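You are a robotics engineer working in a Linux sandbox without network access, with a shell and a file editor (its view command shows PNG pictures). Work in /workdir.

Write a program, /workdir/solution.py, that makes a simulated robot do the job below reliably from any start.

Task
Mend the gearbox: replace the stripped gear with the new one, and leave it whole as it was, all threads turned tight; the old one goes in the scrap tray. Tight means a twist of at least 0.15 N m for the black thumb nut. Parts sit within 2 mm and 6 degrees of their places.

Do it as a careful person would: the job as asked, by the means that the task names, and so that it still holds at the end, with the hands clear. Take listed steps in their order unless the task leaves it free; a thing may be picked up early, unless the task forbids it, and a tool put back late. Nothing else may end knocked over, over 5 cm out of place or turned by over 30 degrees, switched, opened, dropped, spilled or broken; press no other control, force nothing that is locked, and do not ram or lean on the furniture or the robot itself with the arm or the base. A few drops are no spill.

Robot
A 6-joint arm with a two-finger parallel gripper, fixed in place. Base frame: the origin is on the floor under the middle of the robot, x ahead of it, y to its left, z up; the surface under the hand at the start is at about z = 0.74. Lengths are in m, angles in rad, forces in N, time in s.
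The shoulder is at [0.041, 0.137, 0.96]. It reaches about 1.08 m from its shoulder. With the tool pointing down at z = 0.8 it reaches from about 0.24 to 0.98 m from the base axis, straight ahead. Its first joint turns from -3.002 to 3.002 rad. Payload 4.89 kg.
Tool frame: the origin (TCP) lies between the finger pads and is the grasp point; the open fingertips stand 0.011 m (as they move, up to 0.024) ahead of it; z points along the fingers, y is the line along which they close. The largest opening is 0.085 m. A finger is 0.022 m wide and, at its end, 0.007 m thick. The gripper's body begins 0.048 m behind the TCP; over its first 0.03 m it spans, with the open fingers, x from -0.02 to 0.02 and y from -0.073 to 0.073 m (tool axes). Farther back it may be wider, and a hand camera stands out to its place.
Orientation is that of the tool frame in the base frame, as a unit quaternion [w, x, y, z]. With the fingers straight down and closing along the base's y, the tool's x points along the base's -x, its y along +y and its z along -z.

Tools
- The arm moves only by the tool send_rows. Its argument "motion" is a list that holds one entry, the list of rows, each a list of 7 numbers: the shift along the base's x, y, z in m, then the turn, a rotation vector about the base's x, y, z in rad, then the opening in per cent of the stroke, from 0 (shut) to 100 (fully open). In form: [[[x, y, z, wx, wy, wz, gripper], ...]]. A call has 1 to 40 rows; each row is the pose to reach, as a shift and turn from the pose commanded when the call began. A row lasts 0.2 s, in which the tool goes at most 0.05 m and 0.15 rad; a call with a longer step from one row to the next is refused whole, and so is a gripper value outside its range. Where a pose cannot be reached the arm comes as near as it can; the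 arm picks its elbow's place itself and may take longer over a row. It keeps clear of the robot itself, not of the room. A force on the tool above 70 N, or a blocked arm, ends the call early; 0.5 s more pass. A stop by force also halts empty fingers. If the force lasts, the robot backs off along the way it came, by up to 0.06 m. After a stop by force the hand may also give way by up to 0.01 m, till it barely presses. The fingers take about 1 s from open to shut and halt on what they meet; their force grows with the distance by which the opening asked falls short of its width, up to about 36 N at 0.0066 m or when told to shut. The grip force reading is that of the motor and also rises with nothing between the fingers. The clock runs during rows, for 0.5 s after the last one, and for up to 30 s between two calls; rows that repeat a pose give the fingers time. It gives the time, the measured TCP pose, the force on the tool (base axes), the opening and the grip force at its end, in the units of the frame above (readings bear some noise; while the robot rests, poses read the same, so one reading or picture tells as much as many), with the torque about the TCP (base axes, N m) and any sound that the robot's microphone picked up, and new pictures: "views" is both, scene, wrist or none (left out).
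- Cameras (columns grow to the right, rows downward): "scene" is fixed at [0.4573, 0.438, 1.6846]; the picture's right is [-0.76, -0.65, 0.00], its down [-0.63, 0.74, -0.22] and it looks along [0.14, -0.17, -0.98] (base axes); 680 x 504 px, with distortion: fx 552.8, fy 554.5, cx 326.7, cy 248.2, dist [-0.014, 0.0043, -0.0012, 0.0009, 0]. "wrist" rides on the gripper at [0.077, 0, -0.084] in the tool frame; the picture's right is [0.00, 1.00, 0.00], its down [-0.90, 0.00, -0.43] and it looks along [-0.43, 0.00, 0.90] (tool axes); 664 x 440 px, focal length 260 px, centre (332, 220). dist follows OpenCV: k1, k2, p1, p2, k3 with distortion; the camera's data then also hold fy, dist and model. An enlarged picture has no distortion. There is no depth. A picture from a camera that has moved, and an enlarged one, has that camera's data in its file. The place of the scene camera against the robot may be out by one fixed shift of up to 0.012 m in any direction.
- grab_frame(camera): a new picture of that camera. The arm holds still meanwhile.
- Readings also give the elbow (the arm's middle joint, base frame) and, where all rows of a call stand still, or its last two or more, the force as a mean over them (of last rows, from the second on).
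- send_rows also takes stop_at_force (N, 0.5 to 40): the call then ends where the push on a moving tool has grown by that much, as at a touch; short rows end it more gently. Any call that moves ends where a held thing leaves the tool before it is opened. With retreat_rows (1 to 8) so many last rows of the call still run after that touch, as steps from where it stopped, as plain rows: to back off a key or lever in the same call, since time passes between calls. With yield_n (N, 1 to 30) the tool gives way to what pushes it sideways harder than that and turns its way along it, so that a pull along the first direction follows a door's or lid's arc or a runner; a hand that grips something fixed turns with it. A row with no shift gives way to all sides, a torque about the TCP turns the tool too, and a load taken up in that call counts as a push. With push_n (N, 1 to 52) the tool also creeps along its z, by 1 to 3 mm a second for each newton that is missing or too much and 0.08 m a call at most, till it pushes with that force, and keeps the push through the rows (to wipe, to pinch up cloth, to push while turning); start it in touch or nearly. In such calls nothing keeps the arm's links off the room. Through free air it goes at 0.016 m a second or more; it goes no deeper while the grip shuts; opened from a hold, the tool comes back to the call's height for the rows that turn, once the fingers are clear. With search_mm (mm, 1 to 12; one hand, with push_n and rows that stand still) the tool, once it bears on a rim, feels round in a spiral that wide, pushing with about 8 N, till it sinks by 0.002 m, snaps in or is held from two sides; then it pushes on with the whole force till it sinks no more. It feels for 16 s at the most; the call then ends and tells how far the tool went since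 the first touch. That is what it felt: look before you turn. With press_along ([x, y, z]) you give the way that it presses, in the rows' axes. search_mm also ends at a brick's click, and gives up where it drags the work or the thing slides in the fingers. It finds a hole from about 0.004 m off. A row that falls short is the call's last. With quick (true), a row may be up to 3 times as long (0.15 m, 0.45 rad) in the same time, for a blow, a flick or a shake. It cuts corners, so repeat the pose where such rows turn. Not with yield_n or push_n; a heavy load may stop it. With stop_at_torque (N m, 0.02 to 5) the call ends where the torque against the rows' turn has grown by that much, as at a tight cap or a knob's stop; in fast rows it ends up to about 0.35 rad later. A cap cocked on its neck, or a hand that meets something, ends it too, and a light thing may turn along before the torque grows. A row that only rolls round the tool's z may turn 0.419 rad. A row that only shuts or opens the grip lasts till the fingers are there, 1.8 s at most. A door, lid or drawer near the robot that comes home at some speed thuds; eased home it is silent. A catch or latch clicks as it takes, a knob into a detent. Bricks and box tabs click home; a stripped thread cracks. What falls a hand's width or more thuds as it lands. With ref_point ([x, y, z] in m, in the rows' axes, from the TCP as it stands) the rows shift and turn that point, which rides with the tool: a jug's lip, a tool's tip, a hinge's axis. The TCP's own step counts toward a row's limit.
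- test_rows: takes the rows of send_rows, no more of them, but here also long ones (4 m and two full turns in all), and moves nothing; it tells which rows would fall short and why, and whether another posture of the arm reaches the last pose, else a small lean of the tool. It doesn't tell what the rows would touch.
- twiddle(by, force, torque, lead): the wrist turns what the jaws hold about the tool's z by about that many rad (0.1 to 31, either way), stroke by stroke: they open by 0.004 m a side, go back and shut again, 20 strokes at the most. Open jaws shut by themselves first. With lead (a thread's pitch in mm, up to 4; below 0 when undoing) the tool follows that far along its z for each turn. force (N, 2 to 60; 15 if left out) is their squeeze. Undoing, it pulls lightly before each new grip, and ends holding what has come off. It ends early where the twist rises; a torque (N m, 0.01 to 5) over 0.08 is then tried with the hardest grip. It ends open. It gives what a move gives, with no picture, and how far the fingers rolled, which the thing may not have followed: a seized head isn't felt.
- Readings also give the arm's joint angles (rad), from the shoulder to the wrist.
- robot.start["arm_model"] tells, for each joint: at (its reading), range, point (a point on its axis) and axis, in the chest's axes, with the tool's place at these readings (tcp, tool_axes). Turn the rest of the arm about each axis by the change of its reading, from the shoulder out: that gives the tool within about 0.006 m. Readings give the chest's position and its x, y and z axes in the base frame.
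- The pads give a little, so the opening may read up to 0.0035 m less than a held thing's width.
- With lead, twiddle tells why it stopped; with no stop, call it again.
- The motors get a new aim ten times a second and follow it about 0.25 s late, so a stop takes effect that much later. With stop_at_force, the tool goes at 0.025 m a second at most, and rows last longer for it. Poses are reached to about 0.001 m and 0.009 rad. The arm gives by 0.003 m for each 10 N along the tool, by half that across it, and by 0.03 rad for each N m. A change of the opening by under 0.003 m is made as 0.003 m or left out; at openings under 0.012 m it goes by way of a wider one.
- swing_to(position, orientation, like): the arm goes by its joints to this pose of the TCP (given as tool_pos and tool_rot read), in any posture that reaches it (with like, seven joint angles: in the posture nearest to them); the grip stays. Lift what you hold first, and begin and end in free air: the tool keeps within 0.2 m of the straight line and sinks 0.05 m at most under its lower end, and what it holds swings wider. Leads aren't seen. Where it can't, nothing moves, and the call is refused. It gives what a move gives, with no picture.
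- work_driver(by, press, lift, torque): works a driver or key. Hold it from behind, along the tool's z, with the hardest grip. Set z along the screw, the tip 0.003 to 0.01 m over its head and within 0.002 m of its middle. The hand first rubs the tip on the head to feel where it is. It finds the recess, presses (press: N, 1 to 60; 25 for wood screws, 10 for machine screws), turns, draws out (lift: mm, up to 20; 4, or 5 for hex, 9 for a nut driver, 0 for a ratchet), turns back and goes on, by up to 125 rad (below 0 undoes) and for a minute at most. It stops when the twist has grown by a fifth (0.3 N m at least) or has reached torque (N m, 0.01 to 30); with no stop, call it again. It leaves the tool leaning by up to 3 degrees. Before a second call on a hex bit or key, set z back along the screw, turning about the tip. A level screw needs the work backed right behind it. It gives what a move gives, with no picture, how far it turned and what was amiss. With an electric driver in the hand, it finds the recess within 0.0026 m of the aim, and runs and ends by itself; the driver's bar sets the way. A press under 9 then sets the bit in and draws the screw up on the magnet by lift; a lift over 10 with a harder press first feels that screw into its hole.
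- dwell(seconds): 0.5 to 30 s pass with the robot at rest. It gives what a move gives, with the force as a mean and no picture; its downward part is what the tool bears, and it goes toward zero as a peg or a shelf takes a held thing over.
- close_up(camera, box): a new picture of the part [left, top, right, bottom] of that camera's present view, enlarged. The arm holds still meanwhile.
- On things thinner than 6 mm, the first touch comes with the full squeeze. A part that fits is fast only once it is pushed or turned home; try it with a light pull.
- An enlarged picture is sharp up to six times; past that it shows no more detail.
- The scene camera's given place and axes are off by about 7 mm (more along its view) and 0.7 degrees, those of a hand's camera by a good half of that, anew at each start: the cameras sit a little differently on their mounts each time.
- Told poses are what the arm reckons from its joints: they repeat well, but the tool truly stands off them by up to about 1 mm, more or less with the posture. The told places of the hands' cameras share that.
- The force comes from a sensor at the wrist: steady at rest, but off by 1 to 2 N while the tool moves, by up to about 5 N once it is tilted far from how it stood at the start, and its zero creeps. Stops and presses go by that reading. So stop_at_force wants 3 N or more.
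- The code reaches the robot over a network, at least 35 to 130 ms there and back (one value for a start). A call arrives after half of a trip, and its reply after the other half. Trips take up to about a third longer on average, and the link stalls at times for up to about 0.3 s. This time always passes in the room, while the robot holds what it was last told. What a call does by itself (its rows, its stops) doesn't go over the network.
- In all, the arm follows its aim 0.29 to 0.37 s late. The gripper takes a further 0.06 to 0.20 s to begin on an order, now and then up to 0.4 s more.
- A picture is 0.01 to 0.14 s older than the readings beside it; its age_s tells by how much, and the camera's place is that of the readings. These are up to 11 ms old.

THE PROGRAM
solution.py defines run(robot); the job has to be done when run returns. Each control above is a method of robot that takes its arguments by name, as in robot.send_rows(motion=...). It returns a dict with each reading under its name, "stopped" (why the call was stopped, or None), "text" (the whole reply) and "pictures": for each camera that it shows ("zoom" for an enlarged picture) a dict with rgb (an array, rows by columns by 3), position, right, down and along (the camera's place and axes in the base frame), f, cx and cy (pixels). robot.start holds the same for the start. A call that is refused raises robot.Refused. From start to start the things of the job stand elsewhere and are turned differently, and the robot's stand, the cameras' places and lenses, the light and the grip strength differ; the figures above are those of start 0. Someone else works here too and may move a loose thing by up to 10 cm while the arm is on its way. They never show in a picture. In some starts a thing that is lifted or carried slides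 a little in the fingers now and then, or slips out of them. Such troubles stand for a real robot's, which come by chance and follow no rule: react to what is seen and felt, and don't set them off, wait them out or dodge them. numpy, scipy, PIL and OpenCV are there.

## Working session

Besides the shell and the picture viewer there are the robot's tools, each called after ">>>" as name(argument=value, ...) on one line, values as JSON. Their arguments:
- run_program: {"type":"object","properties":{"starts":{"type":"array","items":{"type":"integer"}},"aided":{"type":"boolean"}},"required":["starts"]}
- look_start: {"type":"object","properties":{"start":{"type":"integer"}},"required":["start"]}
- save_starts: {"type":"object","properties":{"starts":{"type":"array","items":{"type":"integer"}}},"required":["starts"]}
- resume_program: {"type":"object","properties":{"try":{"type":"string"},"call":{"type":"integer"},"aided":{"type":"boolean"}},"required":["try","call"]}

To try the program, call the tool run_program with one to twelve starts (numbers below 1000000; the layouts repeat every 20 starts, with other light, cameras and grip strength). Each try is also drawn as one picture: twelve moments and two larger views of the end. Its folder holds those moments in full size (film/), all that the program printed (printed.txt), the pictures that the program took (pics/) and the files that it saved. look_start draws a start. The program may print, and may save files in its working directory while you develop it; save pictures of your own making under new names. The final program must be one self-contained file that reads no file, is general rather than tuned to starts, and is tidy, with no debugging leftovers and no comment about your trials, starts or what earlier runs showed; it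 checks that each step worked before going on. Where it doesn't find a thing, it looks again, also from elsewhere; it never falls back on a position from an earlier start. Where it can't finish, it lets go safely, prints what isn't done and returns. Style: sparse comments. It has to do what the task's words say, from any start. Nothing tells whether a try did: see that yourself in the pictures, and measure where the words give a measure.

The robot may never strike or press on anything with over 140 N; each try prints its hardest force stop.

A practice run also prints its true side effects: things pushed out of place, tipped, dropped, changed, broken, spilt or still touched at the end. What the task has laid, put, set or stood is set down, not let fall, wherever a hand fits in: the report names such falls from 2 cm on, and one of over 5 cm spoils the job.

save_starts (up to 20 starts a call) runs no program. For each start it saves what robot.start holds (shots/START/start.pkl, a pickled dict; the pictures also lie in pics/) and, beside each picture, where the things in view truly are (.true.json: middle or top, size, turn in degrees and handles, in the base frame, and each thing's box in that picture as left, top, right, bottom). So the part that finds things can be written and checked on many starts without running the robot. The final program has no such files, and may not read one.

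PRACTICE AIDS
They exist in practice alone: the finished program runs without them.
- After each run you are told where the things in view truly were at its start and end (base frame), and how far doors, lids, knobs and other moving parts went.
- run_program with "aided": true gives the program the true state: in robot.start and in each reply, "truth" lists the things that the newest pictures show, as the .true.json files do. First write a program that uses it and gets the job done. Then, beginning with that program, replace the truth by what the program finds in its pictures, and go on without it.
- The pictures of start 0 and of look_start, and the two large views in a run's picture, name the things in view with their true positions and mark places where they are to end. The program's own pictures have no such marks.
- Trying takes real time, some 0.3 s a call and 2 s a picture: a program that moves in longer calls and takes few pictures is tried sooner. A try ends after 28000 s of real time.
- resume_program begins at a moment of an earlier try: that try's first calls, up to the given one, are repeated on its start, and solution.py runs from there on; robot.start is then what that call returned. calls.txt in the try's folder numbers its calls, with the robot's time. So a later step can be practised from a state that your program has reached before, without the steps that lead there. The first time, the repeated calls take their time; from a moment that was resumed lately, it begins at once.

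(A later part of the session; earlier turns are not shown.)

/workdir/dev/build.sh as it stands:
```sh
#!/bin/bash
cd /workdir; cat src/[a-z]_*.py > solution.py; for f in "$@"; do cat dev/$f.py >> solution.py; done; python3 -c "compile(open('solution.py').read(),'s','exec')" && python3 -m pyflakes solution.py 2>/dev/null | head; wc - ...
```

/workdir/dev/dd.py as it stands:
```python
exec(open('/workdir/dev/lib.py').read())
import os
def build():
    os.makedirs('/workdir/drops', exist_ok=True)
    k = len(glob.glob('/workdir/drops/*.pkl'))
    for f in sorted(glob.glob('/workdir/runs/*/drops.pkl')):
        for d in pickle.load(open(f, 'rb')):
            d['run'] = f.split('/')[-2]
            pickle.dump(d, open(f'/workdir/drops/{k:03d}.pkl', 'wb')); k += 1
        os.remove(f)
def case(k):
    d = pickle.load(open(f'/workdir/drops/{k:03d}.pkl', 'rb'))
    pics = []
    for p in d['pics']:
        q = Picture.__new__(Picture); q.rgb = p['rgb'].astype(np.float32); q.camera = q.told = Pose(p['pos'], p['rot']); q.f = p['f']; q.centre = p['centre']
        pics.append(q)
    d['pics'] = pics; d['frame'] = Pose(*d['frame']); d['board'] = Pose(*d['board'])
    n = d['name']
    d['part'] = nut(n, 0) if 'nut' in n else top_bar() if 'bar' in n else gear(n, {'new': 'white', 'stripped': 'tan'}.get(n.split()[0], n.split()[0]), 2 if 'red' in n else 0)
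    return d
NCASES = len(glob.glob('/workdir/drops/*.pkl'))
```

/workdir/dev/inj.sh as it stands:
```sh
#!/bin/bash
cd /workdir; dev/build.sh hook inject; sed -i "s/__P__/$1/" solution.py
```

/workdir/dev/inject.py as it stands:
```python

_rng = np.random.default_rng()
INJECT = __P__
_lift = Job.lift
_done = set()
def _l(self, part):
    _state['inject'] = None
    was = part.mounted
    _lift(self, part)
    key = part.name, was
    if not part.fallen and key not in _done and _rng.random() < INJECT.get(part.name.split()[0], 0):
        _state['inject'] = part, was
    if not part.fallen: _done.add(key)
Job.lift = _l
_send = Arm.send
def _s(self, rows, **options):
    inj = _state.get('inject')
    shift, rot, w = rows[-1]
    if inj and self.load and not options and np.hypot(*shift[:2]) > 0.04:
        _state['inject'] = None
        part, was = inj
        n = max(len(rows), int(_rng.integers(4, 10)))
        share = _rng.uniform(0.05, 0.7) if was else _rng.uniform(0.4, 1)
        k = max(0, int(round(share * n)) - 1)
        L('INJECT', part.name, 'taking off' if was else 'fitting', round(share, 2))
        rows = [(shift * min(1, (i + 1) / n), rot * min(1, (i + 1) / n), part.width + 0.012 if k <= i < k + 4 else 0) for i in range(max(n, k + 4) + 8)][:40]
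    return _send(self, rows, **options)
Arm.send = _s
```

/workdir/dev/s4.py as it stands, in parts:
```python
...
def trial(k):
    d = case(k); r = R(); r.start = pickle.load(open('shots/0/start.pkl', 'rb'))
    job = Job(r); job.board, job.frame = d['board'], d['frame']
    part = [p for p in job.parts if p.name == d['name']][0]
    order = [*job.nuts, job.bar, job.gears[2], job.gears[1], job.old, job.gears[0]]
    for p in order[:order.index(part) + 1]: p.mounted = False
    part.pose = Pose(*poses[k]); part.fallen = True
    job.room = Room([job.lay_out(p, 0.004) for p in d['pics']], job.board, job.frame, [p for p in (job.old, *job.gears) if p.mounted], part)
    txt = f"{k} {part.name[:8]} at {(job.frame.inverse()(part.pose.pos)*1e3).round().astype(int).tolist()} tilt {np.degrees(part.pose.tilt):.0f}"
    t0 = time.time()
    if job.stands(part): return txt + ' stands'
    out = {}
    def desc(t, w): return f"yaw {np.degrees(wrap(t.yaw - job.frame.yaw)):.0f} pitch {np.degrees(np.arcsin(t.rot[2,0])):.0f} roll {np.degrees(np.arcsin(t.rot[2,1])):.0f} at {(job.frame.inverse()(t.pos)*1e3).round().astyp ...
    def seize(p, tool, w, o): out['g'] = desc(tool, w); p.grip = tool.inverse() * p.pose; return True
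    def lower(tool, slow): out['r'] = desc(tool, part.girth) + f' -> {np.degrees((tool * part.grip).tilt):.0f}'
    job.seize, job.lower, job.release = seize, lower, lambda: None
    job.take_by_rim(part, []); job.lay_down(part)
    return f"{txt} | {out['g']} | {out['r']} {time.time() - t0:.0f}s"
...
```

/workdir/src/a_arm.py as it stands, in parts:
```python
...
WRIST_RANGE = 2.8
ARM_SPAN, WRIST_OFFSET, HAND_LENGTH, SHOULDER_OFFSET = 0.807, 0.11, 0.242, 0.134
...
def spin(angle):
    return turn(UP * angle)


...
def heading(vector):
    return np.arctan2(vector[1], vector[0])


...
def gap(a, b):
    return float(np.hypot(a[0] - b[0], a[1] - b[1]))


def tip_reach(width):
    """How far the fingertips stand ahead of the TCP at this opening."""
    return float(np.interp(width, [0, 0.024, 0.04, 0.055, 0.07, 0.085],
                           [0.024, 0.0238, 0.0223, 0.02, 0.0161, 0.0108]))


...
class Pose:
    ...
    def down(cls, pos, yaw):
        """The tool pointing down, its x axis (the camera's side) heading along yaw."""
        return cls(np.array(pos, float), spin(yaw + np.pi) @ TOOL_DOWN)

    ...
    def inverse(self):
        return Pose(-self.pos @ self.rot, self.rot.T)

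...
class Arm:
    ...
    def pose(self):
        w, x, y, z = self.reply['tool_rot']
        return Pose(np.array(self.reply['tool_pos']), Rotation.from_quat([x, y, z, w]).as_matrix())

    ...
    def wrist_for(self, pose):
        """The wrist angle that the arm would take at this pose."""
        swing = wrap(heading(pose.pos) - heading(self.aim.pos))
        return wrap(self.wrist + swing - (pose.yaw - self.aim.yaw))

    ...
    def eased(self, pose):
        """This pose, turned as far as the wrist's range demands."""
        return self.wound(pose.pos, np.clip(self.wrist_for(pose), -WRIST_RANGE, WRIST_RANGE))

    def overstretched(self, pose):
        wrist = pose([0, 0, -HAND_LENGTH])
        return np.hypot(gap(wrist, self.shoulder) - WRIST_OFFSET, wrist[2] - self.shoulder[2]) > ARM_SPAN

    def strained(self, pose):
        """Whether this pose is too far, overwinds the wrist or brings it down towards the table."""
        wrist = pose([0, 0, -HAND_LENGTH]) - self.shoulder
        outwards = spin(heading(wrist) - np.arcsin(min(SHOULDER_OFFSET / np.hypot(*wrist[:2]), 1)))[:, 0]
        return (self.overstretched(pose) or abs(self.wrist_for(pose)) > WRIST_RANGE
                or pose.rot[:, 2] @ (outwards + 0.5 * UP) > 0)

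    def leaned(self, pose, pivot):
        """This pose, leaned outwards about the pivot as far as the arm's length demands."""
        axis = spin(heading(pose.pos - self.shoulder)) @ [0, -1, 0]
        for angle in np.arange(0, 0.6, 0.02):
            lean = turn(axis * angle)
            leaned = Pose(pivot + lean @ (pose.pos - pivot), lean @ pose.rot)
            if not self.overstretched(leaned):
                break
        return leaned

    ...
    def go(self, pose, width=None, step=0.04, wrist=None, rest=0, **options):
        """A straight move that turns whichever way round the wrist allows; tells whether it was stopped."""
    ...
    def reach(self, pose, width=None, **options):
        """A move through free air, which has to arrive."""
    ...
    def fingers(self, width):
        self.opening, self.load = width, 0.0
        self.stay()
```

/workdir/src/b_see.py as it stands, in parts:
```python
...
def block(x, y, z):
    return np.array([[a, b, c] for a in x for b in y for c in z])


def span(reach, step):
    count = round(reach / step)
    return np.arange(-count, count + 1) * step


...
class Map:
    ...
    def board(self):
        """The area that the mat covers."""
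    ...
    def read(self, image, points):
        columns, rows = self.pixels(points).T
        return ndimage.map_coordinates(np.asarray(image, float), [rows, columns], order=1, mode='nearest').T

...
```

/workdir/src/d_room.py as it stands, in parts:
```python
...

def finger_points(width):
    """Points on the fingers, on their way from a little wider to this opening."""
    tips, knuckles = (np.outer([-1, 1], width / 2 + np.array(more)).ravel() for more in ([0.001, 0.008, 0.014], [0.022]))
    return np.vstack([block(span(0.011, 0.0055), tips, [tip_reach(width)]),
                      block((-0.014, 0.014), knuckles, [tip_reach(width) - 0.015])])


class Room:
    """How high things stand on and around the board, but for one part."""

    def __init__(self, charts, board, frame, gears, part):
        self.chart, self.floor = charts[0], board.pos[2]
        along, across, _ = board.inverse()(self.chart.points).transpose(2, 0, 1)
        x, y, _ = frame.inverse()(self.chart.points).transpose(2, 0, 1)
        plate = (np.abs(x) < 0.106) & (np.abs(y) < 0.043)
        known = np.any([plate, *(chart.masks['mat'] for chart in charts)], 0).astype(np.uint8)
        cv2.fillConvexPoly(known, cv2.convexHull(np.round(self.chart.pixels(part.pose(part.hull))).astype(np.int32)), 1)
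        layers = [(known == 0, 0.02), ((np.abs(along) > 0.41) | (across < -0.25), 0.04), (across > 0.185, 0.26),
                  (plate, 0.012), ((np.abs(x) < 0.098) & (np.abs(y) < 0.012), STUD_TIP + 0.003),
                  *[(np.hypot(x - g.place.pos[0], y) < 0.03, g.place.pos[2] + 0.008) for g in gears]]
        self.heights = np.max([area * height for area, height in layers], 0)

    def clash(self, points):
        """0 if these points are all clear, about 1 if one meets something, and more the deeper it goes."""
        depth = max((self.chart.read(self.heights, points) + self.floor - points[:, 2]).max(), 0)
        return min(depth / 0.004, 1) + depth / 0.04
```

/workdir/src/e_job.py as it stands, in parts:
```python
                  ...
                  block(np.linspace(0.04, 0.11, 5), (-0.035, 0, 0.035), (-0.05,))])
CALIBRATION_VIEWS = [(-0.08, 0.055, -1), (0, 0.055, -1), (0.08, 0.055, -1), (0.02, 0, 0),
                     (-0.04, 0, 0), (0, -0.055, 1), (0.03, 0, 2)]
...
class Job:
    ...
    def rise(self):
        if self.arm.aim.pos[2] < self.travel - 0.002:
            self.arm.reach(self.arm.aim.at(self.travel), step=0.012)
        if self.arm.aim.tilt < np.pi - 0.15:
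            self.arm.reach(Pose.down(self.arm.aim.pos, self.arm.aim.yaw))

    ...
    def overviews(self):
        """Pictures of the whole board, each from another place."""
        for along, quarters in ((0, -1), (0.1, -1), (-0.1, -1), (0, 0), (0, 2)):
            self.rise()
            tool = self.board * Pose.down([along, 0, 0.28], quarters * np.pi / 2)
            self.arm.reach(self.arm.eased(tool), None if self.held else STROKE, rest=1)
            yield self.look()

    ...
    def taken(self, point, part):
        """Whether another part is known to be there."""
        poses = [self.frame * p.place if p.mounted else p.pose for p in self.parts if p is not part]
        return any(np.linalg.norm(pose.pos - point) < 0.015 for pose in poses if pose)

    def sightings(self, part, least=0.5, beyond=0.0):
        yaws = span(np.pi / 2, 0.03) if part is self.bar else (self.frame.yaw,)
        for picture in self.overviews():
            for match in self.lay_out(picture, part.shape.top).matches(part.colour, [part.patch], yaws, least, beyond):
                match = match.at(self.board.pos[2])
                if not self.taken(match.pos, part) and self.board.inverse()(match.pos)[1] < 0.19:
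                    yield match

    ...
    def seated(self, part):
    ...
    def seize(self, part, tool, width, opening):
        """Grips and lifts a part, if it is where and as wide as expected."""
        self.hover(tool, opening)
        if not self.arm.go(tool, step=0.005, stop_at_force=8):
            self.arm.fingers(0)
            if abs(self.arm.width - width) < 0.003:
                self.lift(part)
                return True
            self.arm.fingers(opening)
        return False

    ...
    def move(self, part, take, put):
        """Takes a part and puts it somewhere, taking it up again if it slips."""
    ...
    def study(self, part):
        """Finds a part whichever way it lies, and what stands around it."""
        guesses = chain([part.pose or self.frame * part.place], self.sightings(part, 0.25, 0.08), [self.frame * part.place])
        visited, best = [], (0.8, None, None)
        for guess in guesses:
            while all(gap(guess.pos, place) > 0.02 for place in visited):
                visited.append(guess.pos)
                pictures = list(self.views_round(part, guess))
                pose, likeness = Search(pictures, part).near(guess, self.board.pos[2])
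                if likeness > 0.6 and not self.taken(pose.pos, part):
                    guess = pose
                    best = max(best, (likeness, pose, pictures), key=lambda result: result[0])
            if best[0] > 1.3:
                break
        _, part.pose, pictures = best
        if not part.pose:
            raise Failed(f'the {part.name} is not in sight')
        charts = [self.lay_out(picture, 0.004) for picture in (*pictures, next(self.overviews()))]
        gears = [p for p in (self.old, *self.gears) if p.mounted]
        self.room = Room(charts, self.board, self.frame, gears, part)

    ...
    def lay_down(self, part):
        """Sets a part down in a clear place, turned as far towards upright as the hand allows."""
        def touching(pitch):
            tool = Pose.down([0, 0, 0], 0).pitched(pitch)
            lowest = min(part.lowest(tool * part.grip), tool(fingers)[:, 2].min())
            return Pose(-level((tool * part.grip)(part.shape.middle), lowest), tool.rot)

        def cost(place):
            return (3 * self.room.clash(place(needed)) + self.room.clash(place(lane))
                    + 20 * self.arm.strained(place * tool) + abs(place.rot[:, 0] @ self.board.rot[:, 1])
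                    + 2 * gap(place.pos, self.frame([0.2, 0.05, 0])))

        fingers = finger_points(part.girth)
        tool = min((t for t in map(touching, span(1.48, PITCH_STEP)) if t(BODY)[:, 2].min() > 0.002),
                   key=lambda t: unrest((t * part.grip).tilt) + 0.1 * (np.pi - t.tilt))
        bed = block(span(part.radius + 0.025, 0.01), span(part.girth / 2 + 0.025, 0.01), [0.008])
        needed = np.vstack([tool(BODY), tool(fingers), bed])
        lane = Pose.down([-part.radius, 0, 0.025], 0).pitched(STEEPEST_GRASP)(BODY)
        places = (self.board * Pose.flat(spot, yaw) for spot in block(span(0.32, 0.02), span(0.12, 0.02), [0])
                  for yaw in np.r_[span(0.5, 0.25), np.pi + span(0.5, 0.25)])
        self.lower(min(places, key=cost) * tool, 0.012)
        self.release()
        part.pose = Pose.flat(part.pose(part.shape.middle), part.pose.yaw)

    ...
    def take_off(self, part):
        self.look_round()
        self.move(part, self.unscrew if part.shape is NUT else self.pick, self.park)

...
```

```bash
cd /workdir; cat > dev/ed.py <<'E'
A, B, C, D, R, E = (f'/workdir/src/{n}.py' for n in 'a_arm b_see c_parts d_eye d_room e_job'.split())
def sub(f, a, b):
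    s = open(f).read(); assert s.count(a) == 1, (s.count(a), a); open(f, 'w').write(s.replace(a, b))
def between(f, a, b):
    s = open(f).read(); i = s.index(a); return s[i:s.index(b, i)]
def swap(f, a, b, new): sub(f, between(f, a, b), new)
E
python3 - <<'X'
exec(open('/workdir/dev/ed.py').read())
swap(A, '    def strained(self, pose):', '    def leaned(', '''    def strained(self, pose):
        """Whether this pose is too far, or winds the wrist too far, down to the table or in to the forearm."""
        wrist = pose([0, 0, -HAND_LENGTH]) - self.shoulder
        plane = spin(heading(wrist) - np.arcsin(min(SHOULDER_OFFSET / np.hypot(*wrist[:2]), 1)))
        outwards, left, up = pose.rot[:, 2] @ plane
        return (self.overstretched(pose) or abs(self.wrist_for(pose)) > WRIST_RANGE
                or outwards > -0.5 * up or left + 0.5 * outwards < -0.88)

''')
swap(R, 'def finger_points(width):', 'class Room', '''def finger_points(width):
    """Points on the fingers and their links, on their way from a little wider to this opening."""
    def layer(across, beyond, z):
        return block(across, np.outer([-1, 1], width / 2 + np.array(beyond)).ravel(), z)

    tip = tip_reach(width)
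    return np.vstack([layer(span(0.011, 0.0055), (0.001, 0.008, 0.014), [tip]),
                      layer((-0.014, 0.014), (0.008, 0.022), [tip - 0.015]),
                      layer((-0.018, 0.018), (0.008, 0.02, 0.032), (-0.01, -0.027))])


''')
sub(R, "(known == 0, 0.02)", "(known == 0, 0.024)")
swap(E, "        for along, quarters in", "            self.arm.reach(self.arm.eased(tool), None", '''        for x, y, quarters in OVERVIEWS:
            self.rise()
            tool = self.board * Pose.down([x, y, 0.28], quarters * np.pi / 2)
''')
sub(E, "CALIBRATION_VIEWS = [", "OVERVIEWS = [(0, 0, -1), (0.1, 0, -1), (-0.1, 0, -1), (0, 0, 0), (0, 0, 2), (0.2, -0.15, 0), (-0.15, -0.15, 2)]\nCALIBRATION_VIEWS = [")
sub(E, "self.sightings(part, 0.25, 0.08)", "self.sightings(part, 0.25, 0.25)")
sub(E, "                if not self.taken(match.pos, part) and self.board.inverse()(match.pos)[1] < 0.19:\n", "                if (self.board.inverse()(match.pos)[1] < 0.19 and gap(match.pos, self.arm.shoulder) > 0.3\n                        and not self.taken(match.pos, part)):\n")
sub(E, '''        if not self.arm.go(tool, step=0.005, stop_at_force=8):
            self.arm.fingers(0)
            if abs(self.arm.width - width)''', '''        self.arm.go(tool, step=0.005, stop_at_force=8)
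        if self.arm.pose.pos[2] < tool.pos[2] + 0.003:
            self.arm.fingers(0)
            if abs(self.arm.width - width)''')
sub(E, "span(part.radius + 0.025, 0.01), span(part.girth / 2 + 0.025, 0.01), [0.008])", "span(part.radius + 0.025, 0.004), span(part.girth / 2 + 0.025, 0.004), [0.004])")
sub(E, "                    + 2 * gap(place.pos, self.frame([0.2, 0.05, 0])))", "                    + 2 * gap(place.pos, self.frame([0.2, 0.05, 0])) + (gap(place.pos, part.pose.pos) < 0.04))")
X
sed -i 's/    job.take_by_rim(part, \[\]); job.lay_down(part)/    try: job.take_by_rim(part, []); job.lay_down(part)\n    except Failed as e: return txt + str(e)/' dev/s4.py
OMP_NUM_THREADS=1 python3 dev/s4.py 1 4 5 6 12 13 18 19 22 28 31 33 39 43 45
cat >> dev/inject.py <<'E'
_steps = Job.steps
if INJECT.get('short'):
    def _st(self):
        s = _steps(self)
        def again():
            _done.clear(); self.move(self.bar, self.pick, self.seat); self.seated(self.bar); self.take_off(self.bar)
        return s[:4] + [('again', again)] * 2
    Job.steps = _st
E
dev/inj.sh "dict(top=0.8, short=1)"
```

```text
1 nut at t at [-158, -37, 14] tilt 177 | yaw 63 pitch 62 roll 2 at [-166, -50, 23] hits 0.0 0.0 | yaw 0 pitch -50 roll 0 at [175, 109, 24] hits 0.0 0.0 -> 70 1s
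4 nut at t at [-187, -17, 4] tilt 3 | yaw -161 pitch 0 roll 0 at [-187, -17, 31] hits 1.4 0.0 | yaw -1 pitch 0 roll 0 at [196, 104, 27] hits 0.0 0.0 -> 0 1s
5 top bar at [1, -49, 12] tilt 131the top bar lies where it cannot be gripped
6 red gear at [24, 80, 16] tilt 180 | yaw -126 pitch 0 roll -0 at [24, 80, 27] hits 0.0 0.0 | yaw -1 pitch 0 roll 0 at [196, 105, 27] hits 0.0 0.0 -> 180 1s
12 top bar at [-6, -75, 11] tilt 1 | yaw -14 pitch 0 roll 0 at [88, -98, 36] hits 0.0 0.0 | yaw -0 pitch 0 roll 0 at [298, 106, 25] hits 0.0 0.0 -> 0 1s
13 red gear at [49, 51, 8] tilt 19 | yaw -115 pitch 17 roll -7 at [49, 56, 28] hits 0.0 0.0 | yaw -0 pitch 0 roll 0 at [203, 106, 20] hits 0.0 0.0 -> 0 1s
18 nut at t at [-79, -57, 12] tilt 89 | yaw -25 pitch -8 roll -23 at [-76, -67, 35] hits 0.0 0.0 | yaw -180 pitch 70 roll 0 at [177, 99, 18] hits 0.0 0.0 -> 10 1s
19 top bar at [-15, -65, 17] tilt 166 | yaw 146 pitch 62 roll -13 at [96, -78, 29] hits 0.0 0.0 | yaw 1 pitch -80 roll 0 at [295, 123, 104] hits 0.0 0.0 -> 30 1s
22 stripped at [-62, 66, 7] tilt 16 | yaw 0 pitch 23 roll 9 at [-63, 69, 29] hits 0.2 0.7 | yaw 0 pitch 10 roll 0 at [198, 101, 22] hits 0.0 0.0 -> 0 1s
28 blue gea at [-25, 50, 9] tilt 19 | yaw -93 pitch -11 roll -1 at [-25, 54, 26] hits 0.0 0.0 | yaw 0 pitch -30 roll 0 at [188, 102, 23] hits 0.0 0.0 -> 0 1s
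31 nut at t at [193, -32, 5] tilt 47 | yaw -111 pitch 16 roll 8 at [199, -27, 30] hits 1.3 0.0 | yaw 0 pitch -30 roll 0 at [258, 65, 26] hits 0.0 0.0 -> 0 1s
33 top bar at [1, -57, 10] tilt 157the top bar lies where it cannot be gripped
39 top bar at [5, -55, 6] tilt 176 | yaw -172 pitch 64 roll 4 at [117, -55, 22] hits 1.2 0.0 | yaw 0 pitch -85 roll 0 at [254, 109, 94] hits 0.0 0.0 -> 30 1s
43 nut at t at [105, -172, 3] tilt 90 | yaw 57 pitch 30 roll -4 at [99, -185, 21] hits 1.8 0.0 | yaw -1 pitch -50 roll 0 at [222, 93, 24] hits 0.0 0.0 -> 10 1s
45 top bar at [-25, -56, 6] tilt 180 | yaw 179 pitch 0 roll 0 at [-121, -55, 26] hits 0.0 0.0 | yaw -1 pitch 0 roll 0 at [302, 112, 25] hits 0.0 0.0 -> 180 1s
1603 solution.py
```

>>> run_program(starts=[63,64,66], aided=true)

```text
start 63: the program ran to its end; ended at 463 s after 249 calls; force stops 0; side effects: none; picture: runs/019_start63/film.png
truly, at the start (base frame, m): new gear middle [0.617, 0.191, 0.757], turned -30.0 degrees; blue gear middle [0.617, 0.34, 0.806], turned -90.0 degrees; red drum gear middle [0.617, 0.303, 0.813], turned -90.0 degrees; top bar middle [0.617, 0.35, 0.824], turned -90.0 degrees; black thumb nut middle [0.617, 0.44, 0.834], turned -90.0 degrees; black thumb nut middle [0.617, 0.26, 0.834], turned -90.0 degrees; stripped gear middle [0.618, 0.376, 0.799], turned -90.0 degrees; scrap top [0.644, 0.536, 0.753], turned -158.0 degrees
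truly, at the end (base frame, m): new gear middle [0.617, 0.191, 0.757], turned -30.0 degrees; blue gear middle [0.617, 0.34, 0.806], turned -90.0 degrees; red drum gear middle [0.617, 0.304, 0.813], turned -91.0 degrees; top bar middle [0.561, 0.346, 0.751], turned -89.0 degrees; black thumb nut middle [0.508, 0.501, 0.756], turned -100.0 degrees; black thumb nut middle [0.507, 0.201, 0.756], turned -87.0 degrees; stripped gear middle [0.618, 0.377, 0.799], turned -90.0 degrees; scrap top [0.644, 0.536, 0.753], turned -158.0 degrees; motor pinion middle [0.617, 0.413, 0.794], turned to 0.0 degrees (shut 0.0, open 360.0); gearbox frame middle [0.617, 0.35, 0.793], turned -90.0 degrees; gearbox project board middle [0.632, 0.35, 0.75], turned -90.0 degrees; scrap tray middle [0.644, 0.536, 0.759], turned -158.0 degrees; gearbox leaflet middle [0.9, 0.35, 0.873], turned -90.0 degrees
truly, parts that move: motor pinion turns from 0 (shut) to 360 (open) degrees: -0 at the start, -0 to -0 on the way, 0 at the end
The top bar slipped out of the fingers.
Stopped: the top bar could not be set upright. Not done: take off the top bar; again; again.

start 64: the program ran to its end; ended at 291 s after 139 calls; force stops 0; side effects: none; picture: runs/019_start64/film.png
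truly, at the start (base frame, m): new gear middle [0.596, 0.175, 0.757], turned 103.0 degrees; blue gear middle [0.617, 0.39, 0.806], turned -90.0 degrees; red drum gear middle [0.617, 0.353, 0.813], turned -90.0 degrees; top bar middle [0.617, 0.4, 0.824], turned -90.0 degrees; black thumb nut middle [0.617, 0.49, 0.834], turned -90.0 degrees; black thumb nut middle [0.617, 0.31, 0.834], turned -90.0 degrees; stripped gear middle [0.618, 0.426, 0.799], turned -90.0 degrees; scrap top [0.642, 0.645, 0.753], turned -90.0 degrees; motor pinion middle [0.617, 0.463, 0.794], turned to -0.0 degrees (shut 0.0, open 360.0); gearbox frame middle [0.617, 0.4, 0.793], turned -90.0 degrees; gearbox project board middle [0.632, 0.4, 0.75], turned -90.0 degrees
truly, at the end (base frame, m): new gear middle [0.596, 0.175, 0.757], turned 103.0 degrees; blue gear middle [0.617, 0.39, 0.806], turned -90.0 degrees; red drum gear middle [0.617, 0.354, 0.813], turned -90.0 degrees; top bar middle [0.557, 0.4, 0.756], turned -90.0 degrees; black thumb nut middle [0.507, 0.55, 0.756], turned -105.0 degrees; black thumb nut middle [0.507, 0.25, 0.756], turned -91.0 degrees; stripped gear middle [0.618, 0.426, 0.799], turned -90.0 degrees; scrap top [0.642, 0.645, 0.753], turned -90.0 degrees; motor pinion middle [0.617, 0.463, 0.794], turned to -0.0 degrees (shut 0.0, open 360.0); gearbox frame middle [0.617, 0.4, 0.793], turned -90.0 degrees; gearbox project board middle [0.632, 0.4, 0.75], turned -90.0 degrees; gearbox leaflet middle [0.907, 0.416, 0.873], turned -90.0 degrees; scrap tray middle [0.642, 0.645, 0.759], turned -90.0 degrees
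truly, parts that move: motor pinion turns from 0 (shut) to 360 (open) degrees: -0 at the start, -0 to -0 on the way, -0 at the end
The top bar slipped out of the fingers.
Stopped: the top bar lies where it cannot be gripped. Not done: take off the top bar; again; again.

start 66: the program ran to its end; ended at 464 s after 215 calls; force stops 0; side effects: none; picture: runs/019_start66/film.png
truly, at the start (base frame, m): new gear middle [0.667, 0.165, 0.757], turned -139.0 degrees; blue gear middle [0.617, 0.44, 0.806], turned -90.0 degrees; red drum gear middle [0.617, 0.403, 0.813], turned -90.0 degrees; top bar middle [0.617, 0.45, 0.824], turned -90.0 degrees; black thumb nut middle [0.617, 0.54, 0.834], turned -90.0 degrees; black thumb nut middle [0.617, 0.36, 0.834], turned -90.0 degrees; stripped gear middle [0.618, 0.476, 0.799], turned -90.0 degrees; scrap top [0.642, 0.695, 0.753], turned -90.0 degrees; motor pinion middle [0.617, 0.513, 0.794], turned to -0.0 degrees (shut 0.0, open 360.0); gearbox frame middle [0.617, 0.45, 0.793], turned -90.0 degrees; gearbox project board middle [0.632, 0.45, 0.75], turned -90.0 degrees
truly, at the end (base frame, m): new gear middle [0.667, 0.165, 0.757], turned -139.0 degrees; blue gear middle [0.617, 0.44, 0.806], turned -90.0 degrees; red drum gear middle [0.617, 0.403, 0.813], turned -90.0 degrees; top bar middle [0.569, 0.449, 0.759], turned -90.0 degrees; black thumb nut middle [0.513, 0.599, 0.756], turned -109.0 degrees; black thumb nut middle [0.519, 0.299, 0.756], turned -96.0 degrees; stripped gear middle [0.618, 0.476, 0.799], turned -90.0 degrees; scrap top [0.642, 0.695, 0.753], turned -90.0 degrees; motor pinion middle [0.617, 0.513, 0.794], turned to -0.0 degrees (shut 0.0, open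 360.0); gearbox frame middle [0.617, 0.45, 0.793], turned -90.0 degrees; gearbox project board middle [0.632, 0.45, 0.75], turned -90.0 degrees; gearbox leaflet middle [0.9, 0.45, 0.873], turned -90.0 degrees; scrap tray middle [0.642, 0.695, 0.759], turned -90.0 degrees
truly, parts that move: motor pinion turns from 0 (shut) to 360 (open) degrees: -0 at the start, -0 to -0 on the way, -0 at the end
The top bar slipped out of the fingers.
Stopped: the arm is held up. Not done: take off the top bar; again; again.
```

```bash
cd /workdir && ls && ls dev src runs && wc -l src/* && cat dev/build.sh dev/inj.sh dev/rl.sh
```

```text
dev
drops
pics
runs
shots
solution.py
src
start0
dev:
base.py
build.sh
c1.py
dd.py
drop.py
e1.py
e2.py
e3.py
e4.py
e5.py
e6.py
e7.py
e8.py
ed.py
fallback1.txt
hook.py
inj.sh
inject.py
lib.py
m.py
probe.py
rl.sh
s1.py
s2.py
s3.py
s4.py
src_v1
t1.py
t2.py
t3.py
t4.py
t5.py
t6.py
t7.py
t8.py
t9.py

runs:
002_start0
003_start0
004_start0
005_start0
006_start0
007_start0
008_start0
009_start0
010_start0
010_start20
011_start1
011_start10
011_start15
011_start3
011_start8
011_start9
012_start1
012_start10
012_start15
012_start3
012_start8
012_start9
013_start0
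013_start3
013_start8
013_start9
014_start11
014_start12
014_start13
014_start14
014_start15
014_start16
014_start2
014_start4
014_start5
014_start6
014_start7
014_start8
015_start21
015_start22
015_start23
015_start24
015_start26
015_start29
015_start31
015_start37
016_start2
017_start45
017_start52
017_start54
017_start57
018_start60
018_start61
018_start62
019_start63
019_start64
019_start66

src:
a_arm.py
b_see.py
c_parts.py
d_eye.py
d_room.py
e_job.py
  234 src/a_arm.py
  274 src/b_see.py
  126 src/c_parts.py
  156 src/d_eye.py
   39 src/d_room.py
  677 src/e_job.py
 1506 total
#!/bin/bash
cd /workdir; cat src/[a-z]_*.py > solution.py; for f in "$@"; do cat dev/$f.py >> solution.py; done; python3 -c "compile(open('solution.py').read(),'s','exec')" && python3 -m pyflakes solution.py 2>/dev/null | head; wc -l solution.py
#!/bin/bash
cd /workdir; dev/build.sh hook inject; sed -i "s/__P__/$1/" solution.py
#!/bin/bash
for f in "$@"; do echo "== $f"; grep -E "INJECT|NEAR|STUDY|STANDS|SEIZE.*(RIM|False)|Error|Trace|File|SEATED.*False" -A0 /workdir/runs/$f/log.txt | grep -v '^--' | sed -E 's/TRUTH \[[^]]*\] yaw [-0-9.]*/T/; s/nut at the (drum|motor) end/nut/' | cut -c1-150; done
```

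```bash
cd /workdir && cat src/a_arm.py src/b_see.py
```

```text
"""Replaces the stripped gear of the gearbox and puts the gearbox together again."""
from contextlib import suppress
from copy import copy
from dataclasses import dataclass, field, replace
from functools import partial
from itertools import chain, islice, product

import cv2
import numpy as np
from scipy import ndimage
from scipy.optimize import least_squares
from scipy.spatial.transform import Rotation

UP = np.array([0.0, 0.0, 1.0])
TOOL_DOWN = np.diag([-1.0, 1.0, -1.0])
STROKE = 0.085
WRIST_RANGE = 2.8
ARM_SPAN, WRIST_OFFSET, HAND_LENGTH, SHOULDER_OFFSET = 0.807, 0.11, 0.242, 0.134
BOARD_LEVEL = 0.749


class Failed(Exception):
    """A step did not work out."""


class Slipped(Failed):
    """The held part has left the fingers."""


class Askew(Failed):
    """The held part has shifted too far to be measured."""


def turn(vector):
    return Rotation.from_rotvec(vector).as_matrix()


def spin(angle):
    return turn(UP * angle)


def wrap(angle, period=2 * np.pi):
    return (angle + period / 2) % period - period / 2


def heading(vector):
    return np.arctan2(vector[1], vector[0])


def level(point, z):
    return np.array([point[0], point[1], z])


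def gap(a, b):
    return float(np.hypot(a[0] - b[0], a[1] - b[1]))


def tip_reach(width):
    """How far the fingertips stand ahead of the TCP at this opening."""
    return float(np.interp(width, [0, 0.024, 0.04, 0.055, 0.07, 0.085],
                           [0.024, 0.0238, 0.0223, 0.02, 0.0161, 0.0108]))


@dataclass
class Pose:
    pos: np.ndarray
    rot: np.ndarray

    @classmethod
    def flat(cls, pos, yaw=0.0):
        return cls(np.array(pos, float), spin(yaw))

    @classmethod
    def down(cls, pos, yaw):
        """The tool pointing down, its x axis (the camera's side) heading along yaw."""
        return cls(np.array(pos, float), spin(yaw + np.pi) @ TOOL_DOWN)

    @property
    def yaw(self):
        return heading(self.rot[:, 0])

    @property
    def tilt(self):
        return float(np.arccos(np.clip(self.rot[2, 2], -1, 1)))

    def __call__(self, points):
        return np.asarray(points, float) @ self.rot.T + self.pos

    def __mul__(self, other):
        return Pose(self(other.pos), self.rot @ other.rot)

    def inverse(self):
        return Pose(-self.pos @ self.rot, self.rot.T)

    def at(self, z):
        return Pose(level(self.pos, z), self.rot)

    def raised(self, height):
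        return Pose(self.pos + UP * height, self.rot)

    def turned(self, yaw):
        return Pose(self.pos, self.rot @ spin(yaw))

    def pitched(self, angle):
        """Turned about its own y; for the tool, a positive angle lifts the camera."""
        return Pose(self.pos, self.rot @ turn([0, angle, 0]))

    def nudged(self, step):
        """Shifted by step[:3] and turned about its origin by step[3:], in the parent's axes."""
        return Pose(self.pos + step[:3], turn(step[3:]) @ self.rot)


class Arm:
    """Moves the tool to absolute poses and keeps track of the pose last commanded."""

    def __init__(self, robot):
        self.robot = robot
        self.reply = robot.start
        self.shoulder = np.add(robot.start['chest position'], robot.start['arm_model']['point'][0])
        self.aim = self.pose
        self.adrift = False
        self.opening = min(self.width, STROKE)
        self.load = 0.0

    @property
    def pose(self):
        w, x, y, z = self.reply['tool_rot']
        return Pose(np.array(self.reply['tool_pos']), Rotation.from_quat([x, y, z, w]).as_matrix())

    @property
    def width(self):
        return self.reply['grip_width']

    @property
    def wrist(self):
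        return self.reply['joint angles'][-1]

    @property
    def twist(self):
        return self.reply['wrist_torque'][2]

    def wrist_for(self, pose):
        """The wrist angle that the arm would take at this pose."""
        swing = wrap(heading(pose.pos) - heading(self.aim.pos))
        return wrap(self.wrist + swing - (pose.yaw - self.aim.yaw))

    def wound(self, point, wrist):
        """The tool pointing down at this point with the wrist at this angle."""
        return Pose.down(point, self.wrist_for(Pose.down(point, 0)) - wrist)

    def eased(self, pose):
        """This pose, turned as far as the wrist's range demands."""
        return self.wound(pose.pos, np.clip(self.wrist_for(pose), -WRIST_RANGE, WRIST_RANGE))

    def overstretched(self, pose):
        wrist = pose([0, 0, -HAND_LENGTH])
        return np.hypot(gap(wrist, self.shoulder) - WRIST_OFFSET, wrist[2] - self.shoulder[2]) > ARM_SPAN

    def strained(self, pose):
        """Whether this pose is too far, or winds the wrist too far, down to the table or in to the forearm."""
        wrist = pose([0, 0, -HAND_LENGTH]) - self.shoulder
        plane = spin(heading(wrist) - np.arcsin(min(SHOULDER_OFFSET / np.hypot(*wrist[:2]), 1)))
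        outwards, left, up = pose.rot[:, 2] @ plane
        return (self.overstretched(pose) or abs(self.wrist_for(pose)) > WRIST_RANGE
                or outwards > -0.5 * up or left + 0.5 * outwards < -0.88)

    def leaned(self, pose, pivot):
        """This pose, leaned outwards about the pivot as far as the arm's length demands."""
        axis = spin(heading(pose.pos - self.shoulder)) @ [0, -1, 0]
        for angle in np.arange(0, 0.6, 0.02):
            lean = turn(axis * angle)
            leaned = Pose(pivot + lean @ (pose.pos - pivot), lean @ pose.rot)
            if not self.overstretched(leaned):
                break
        return leaned

    def send(self, rows, **options):
        """Runs rows of (shift, turn, opening) and tells whether they were stopped early."""
        motion = [[float(v) for v in (*shift, *rotation, min(100, 100 * width / STROKE))]
                  for shift, rotation, width in rows]
        self.reply = self.robot.send_rows(motion=[motion], **options)
        shift, rotation, self.opening = rows[-1]
        stopped = bool(self.reply['stopped'])
        share = (self.pose.pos - self.aim.pos) @ shift / max(shift @ shift, 1e-9) if stopped else 1
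        self.aim = self.aim.nudged(share * np.r_[shift, rotation])
        if 'push_n' in options or stopped and 'stop_at_force' not in options or 'out of reach' in self.reply['text']:
            self.aim, self.adrift = self.pose, True
        if self.width < self.load - 0.003:
            self.fingers(0)
            if self.width < 0.004:
                raise Slipped('slipped out of the fingers')
            self.load = self.width
        return stopped

    def go(self, pose, width=None, step=0.04, wrist=None, rest=0, **options):
        """A straight move that turns whichever way round the wrist allows; tells whether it was stopped."""
        width = self.opening if width is None else width
        shift = pose.pos - self.aim.pos
        swing = wrap(heading(pose.pos) - heading(self.aim.pos))
        roll = self.wrist + swing - (self.wrist_for(pose) if wrist is None else wrist)
        rotation = Rotation.from_matrix(pose.rot @ self.aim.rot.T).as_rotvec()
        if abs(roll - rotation[2]) > np.pi:
            rotation *= 1 - 2 * np.pi / np.linalg.norm(rotation)
        angle = np.linalg.norm(rotation)
        swift = not self.load and not options
        count = int(max(1, np.ceil(np.linalg.norm(shift) / step), np.ceil(angle / (0.4 if swift else 0.145))))
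        if count + rest > 40:
            middle = self.aim.nudged(np.r_[shift, rotation] / 2)
            return self.go(middle, width, step, **options) or self.go(pose, width, step, wrist, rest, **options)
        if angle > 0.146 * count:
            options = {'quick': True}
        shares = [min(1, (k + 1) / count) for k in range(count + rest)]
        stopped = self.send([(shift * s, rotation * s, width) for s in shares], **options)
        if not stopped and np.linalg.norm(self.reply['contact_force']) < 5:
            slack = Rotation.from_matrix(self.pose.rot @ self.aim.rot.T).as_rotvec()
            self.aim = self.aim.nudged((1 if self.adrift else 0.3) * np.r_[self.pose.pos - self.aim.pos, slack])
            self.adrift = False
        return stopped

    def reach(self, pose, width=None, **options):
        """A move through free air, which has to arrive."""
        pose = self.leaned(pose, level(pose.pos, BOARD_LEVEL))
        for _ in range(3):
            self.go(pose, width, **options)
            if np.linalg.norm(self.pose.pos - pose.pos) < 0.004:
                return
        raise Failed('the arm is held up')

    def stay(self, rows=1, **options):
        return self.send([(np.zeros(3), np.zeros(3), self.opening)] * rows, **options)

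    def fingers(self, width):
        self.opening, self.load = width, 0.0
        self.stay()


# ---------------------------------------------------------------- pictures and edges

def greenness(rgb):
    return (2 * rgb[..., 1] - rgb[..., 0] - rgb[..., 2]) / (rgb.sum(-1) + 12)


# Edge channels, scaled so that a clear edge is a step of about 1. Single ones fall outwards.
CHANNELS = {
    'colour': lambda rgb: rgb / 80,
    'bright': lambda rgb: rgb.mean(-1, keepdims=True) / 50,
    'dark': lambda rgb: -rgb.mean(-1, keepdims=True) / 45,
    'off mat': lambda rgb: -greenness(rgb)[..., None] / 0.22,
}


def colours(rgb):
    hue, richness, value = cv2.split(cv2.cvtColor(np.nan_to_num(rgb), cv2.COLOR_RGB2HSV))

    def tinted(middle, spread, least):
        return (np.abs(wrap(hue - middle, 360)) < spread) & (richness > least)

    mat = tinted(148, 27, 0.2)
    off_mat = np.isfinite(rgb).all(-1) & ~mat
    value = value / (np.median(value[mat]) if mat.any() else 110)
    return {
        'mat': mat,
        'off mat': off_mat,
        'red': tinted(0, 13, 0.3),
        'orange': tinted(22, 12, 0.55),
        'tan': tinted(38, 16, 0.2) & (richness < 0.55),
        'blue': tinted(220, 22, 0.3),
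        'white': (richness < 0.22) & (value > 1.25),
        'grey': (richness < 0.22) & (value > 0.7),
        'black': off_mat & (richness < 0.4) & (value < 0.85),
    }


class Picture:
    def __init__(self, data):
        self.rgb = cv2.GaussianBlur(data['rgb'].astype(np.float32), (0, 0), 0.6)
        axes = np.c_[data['right'], data['down'], data['along']]
        self.told = Pose(np.array(data['position']), Rotation.from_matrix(axes).as_matrix())
        self.camera = self.told
        self.f = data['f']
        self.centre = np.array([data['cx'], data['cy']]) - 0.5

    def rays(self, points):
        local = (points - self.camera.pos) @ self.camera.rot
        return local / np.maximum(local[..., 2:], 1e-3)

    def project(self, points):
        return np.clip(self.rays(points)[..., :2] * self.f + self.centre, -2e4, 2e4).astype(np.float32)

    def sample(self, points):
        """The colours at these points in space; NaN where they can't be seen."""
        pixels = self.project(points).reshape(-1, points.shape[-2], 2)
        return cv2.remap(self.rgb, pixels, None, cv2.INTER_LINEAR, borderValue=(np.nan,) * 3).reshape(points.shape)

    def repainted(self, rgb, blur):
        picture = copy(self)
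        picture.rgb = cv2.GaussianBlur(rgb.astype(np.float32), (0, 0), blur)
        return picture

    def blank(self):
        return np.zeros(self.rgb.shape[:2], np.uint8)

    def hide(self, corners):
        hull = cv2.convexHull(np.round(self.project(corners)).astype(np.int32))
        self.rgb[cv2.fillConvexPoly(self.blank(), hull, 1) > 0] = np.nan


@dataclass
class Outline:
    """Points on level edges of a thing, with their outward normals, in the thing's own frame."""
    points: np.ndarray
    normals: np.ndarray
    channel: str

    @classmethod
    def around(cls, corners, levels, channel, spacing=1.0):
        """The corners run counterclockwise."""
        points, normals = [], []
        for a, b in zip(corners, np.roll(corners, -1, 0)):
            count = max(1, round(gap(a, b) / spacing))
            points += [level(a + (b - a) * (k + 0.5) / count, z) for k in range(count) for z in levels]
            normals += [np.array([b[1] - a[1], a[0] - b[0], 0]) / gap(a, b)] * (count * len(levels))
        return cls(np.array(points), np.array(normals), channel)

    def only(self, keep):
        return Outline(self.points[keep], self.normals[keep], self.channel)


@dataclass
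class Shape:
    """A prism whose rim shows against the background, and further edges on top of it."""
    corners: np.ndarray
    bottom: float
    top: float
    rim: Outline
    marks: list = field(default_factory=list)
    faces: tuple = ()       # the coarse outlines that show from above and from below

    @property
    def middle(self):
        return UP * (self.bottom + self.top) / 2

    def slices(self, count=9):
        return [np.c_[self.corners, np.full(len(self.corners), z)]
                for z in np.linspace(self.bottom, self.top, count)]

    def outlines(self, pose, picture):
        covered = picture.blank()
        for corners in self.slices():
            cv2.fillPoly(covered, [np.round(picture.project(pose(corners)) * 16).astype(np.int32)], 1, shift=4)
        pixel = np.linalg.norm(pose.pos - picture.camera.pos) / picture.f
        beyond = picture.project(pose(self.rim.points + 2.2 * pixel * self.rim.normals))
        bare = cv2.remap(covered, beyond[None], None, cv2.INTER_NEAREST)[0] == 0
        facing = ((pose.inverse()(picture.camera.pos) - self.rim.points) * self.rim.normals).sum(1) > 0
        return [self.rim.only(bare & (facing == (self.rim.points[:, 2] < self.top))), *self.marks]


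def rectangle(length, width, at=0.0):
    return np.array([[1, 1], [-1, 1], [-1, -1], [1, -1]]) * [length / 2, width / 2] + [at, 0]


def ring(radius, count=32, at=0.0):
    angles = np.arange(count) * 2 * np.pi / count
    return np.c_[at + radius * np.cos(angles), radius * np.sin(angles)]


def cogs(count, profile, phase=0.0):
    """A toothed wheel; profile lists (radius, half thickness) from root to tip."""
    tooth = [(r, -t) for r, t in profile] + list(profile[::-1])
    tooth = np.array([[np.sqrt(r * r - t * t), t, 0] for r, t in tooth])
    return np.vstack([tooth @ spin(2 * np.pi * (k + phase) / count).T for k in range(count)])[:, :2]


def block(x, y, z):
    return np.array([[a, b, c] for a in x for b in y for c in z])


def span(reach, step):
    count = round(reach / step)
    return np.arange(-count, count + 1) * step


def strength(change):
    return change[..., 0] if change.shape[-1] == 1 else np.linalg.norm(change, axis=-1)


def best_pose(picture, outlines, poses, shifts, blur):
    """Of these poses, each with every shift, the one whose outlines lie on the clearest edges."""
    scores = np.zeros((len(poses), len(shifts)))
    for row, pose in zip(scores, poses):
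        for outline in (o for o in outlines if len(o.points)):
            inner, outer = (CHANNELS[outline.channel](picture.sample(
                pose(outline.points + side * blur * outline.normals) + shifts[:, None])) for side in (-1, 1))
            row += np.nan_to_num(np.clip(strength(inner - outer), -0.6, 0.6)).sum(1)
    pose, shift = np.unravel_index(np.argmax(scores), scores.shape)
    return Pose(poses[pose].pos + shifts[shift], poses[pose].rot)


@dataclass
class Edges:
    """The edges found in a picture near a thing's outlines."""
    picture: Picture
    points: np.ndarray
    normals: np.ndarray
    rays: np.ndarray
    sought: int

    @classmethod
    def find(cls, picture, outlines, pose, reach):
        pixel = np.linalg.norm(pose.pos - picture.camera.pos) / picture.f
        step = pixel / 2
        offsets = span(reach + 4 * pixel, step)
        found, sought = [np.zeros((3, 0, 3))], 0
        for outline in (o for o in outlines if len(o.points)):
            lines = pose(outline.points[:, None] + offsets[:, None] * outline.normals[:, None])
            values = CHANNELS[outline.channel](picture.sample(lines))
            slope = strength(-ndimage.gaussian_filter1d(values, 2, 1, order=1, truncate=3))[:, 6:-6] * 8
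            seen = np.isfinite(slope).all(1)
            sought += seen.sum()
            slope = np.nan_to_num(slope)
            peak = np.argmax(slope * (1 - 0.3 * (offsets[6:-6] / offsets[-7]) ** 2), 1)
            rows, inside = np.arange(len(peak)), np.clip(peak, 1, slope.shape[1] - 2)
            a, b, c = (slope[rows, inside + k] for k in (-1, 0, 1))
            offset = offsets[inside + 6] + step * np.clip((a - c) / np.minimum(2 * (a - 2 * b + c), -1e-6), -1, 1)
            good = seen & (peak == inside) & (b > 0.2)
            points, normals = outline.points[good], outline.normals[good]
            found.append((points, normals, picture.rays(pose(points + offset[good, None] * normals))))
        return cls(picture, *(np.vstack(part) for part in zip(*found)), sought)

    def misfit(self, pose, camera=None):
        """How far each edge lies outside the outline, in mm."""
        eye = pose.inverse() * (camera or self.picture.camera)
        rays = self.rays @ eye.rot.T
        hits = eye.pos + rays * ((self.points[:, 2] - eye.pos[2]) / rays[:, 2])[:, None]
        return 1e3 * ((hits - self.points) * self.normals).sum(1)

    def support(self, pose):
        """The share of the visible outline that lies on an edge."""
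        pixel = 1e3 * np.linalg.norm(pose.pos - self.picture.camera.pos) / self.picture.f
        return float((np.abs(self.misfit(pose)) < 0.25 + 0.4 * pixel).sum() / max(self.sought, 30))


def softened(misfit, scale):
    return misfit / (1 + (misfit / scale) ** 2) ** 0.4


def fit(picture, shape, pose, slack, reaches, axes=np.eye(3)):
    """Refines a pose on the edges. slack: how far it may move along and turn about the axes."""
    start, step = pose, np.zeros(6)

    def moved(step):
        return start.nudged(((step * slack).reshape(2, 3) @ axes.T).ravel())

    for reach in reaches:
        edges = Edges.find(picture, shape.outlines(pose, picture), pose, reach)
        step = least_squares(lambda s: np.r_[softened(edges.misfit(moved(s)), 300 * reach), 0.4 * s], step).x
        pose = moved(step)
    return pose, edges


class Map:
    """A picture laid flat on a level plane and sorted by colour."""
    STEP = 0.002

    def __init__(self, picture, centre, reach):
        line = span(reach, self.STEP)
        self.centre, self.reach = np.array(centre), line[-1]
        self.points = self.centre + np.stack(np.meshgrid(line, line, [0]), -1)[:, :, 0]
        self.masks = colours(picture.sample(self.points))

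    def board(self):
        """The area that the mat covers."""
        solid = cv2.morphologyEx(self.masks['mat'].astype(np.uint8), cv2.MORPH_OPEN, np.ones((5, 5), np.uint8))
        labels, count = ndimage.label(solid)
        sizes = np.bincount(labels.ravel())[1:]
        if not count:
            return solid > 0
        pixels = cv2.findNonZero(np.isin(labels, 1 + np.flatnonzero(sizes > 0.2 * sizes.max())).astype(np.uint8))
        return cv2.fillConvexPoly(np.zeros_like(solid), cv2.convexHull(pixels), 1) > 0

    def pixels(self, points):
        return (np.asarray(points)[..., :2] - self.centre[:2] + self.reach) / self.STEP

    def read(self, image, points):
        columns, rows = self.pixels(points).T
        return ndimage.map_coordinates(np.asarray(image, float), [rows, columns], order=1, mode='nearest').T

    def matches(self, colour, patches, yaws=(0.0,), least=0.5, beyond=0.0):
        """Poses on the board, or so far beyond it, at which just these patches have the colour; best first."""
        half = int(max(np.linalg.norm(p, axis=1).max() for p in patches) / self.STEP) + 8
        mask, scores = self.masks[colour].astype(np.float32), []
        for yaw in yaws:
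            inside = np.zeros((2 * half + 1,) * 2, np.uint8)
            for patch in patches:
                pixels = patch @ spin(yaw)[:2, :2].T / self.STEP + half
                cv2.fillPoly(inside, [np.round(pixels * 16).astype(np.int32)], 1, shift=4)
            away = ndimage.distance_transform_edt(inside == 0)
            band = (away > 1.5) & (away < 6)
            scores.append(cv2.filter2D(mask, -1, inside / inside.sum() - band / band.sum(),
                                       borderType=cv2.BORDER_CONSTANT))
        near = ndimage.distance_transform_edt(~self.board()) * self.STEP <= beyond
        score, turns = np.max(scores, 0) * near, np.argmax(scores, 0)
        found = []
        while len(found) < 3 and score.max() > least:
            peak = np.unravel_index(np.argmax(score), score.shape)
            found.append(Pose.flat(self.points[peak], yaws[turns[peak]]))
            score[np.linalg.norm(self.points - self.points[peak], axis=-1) < half * self.STEP] = 0
        return found
```

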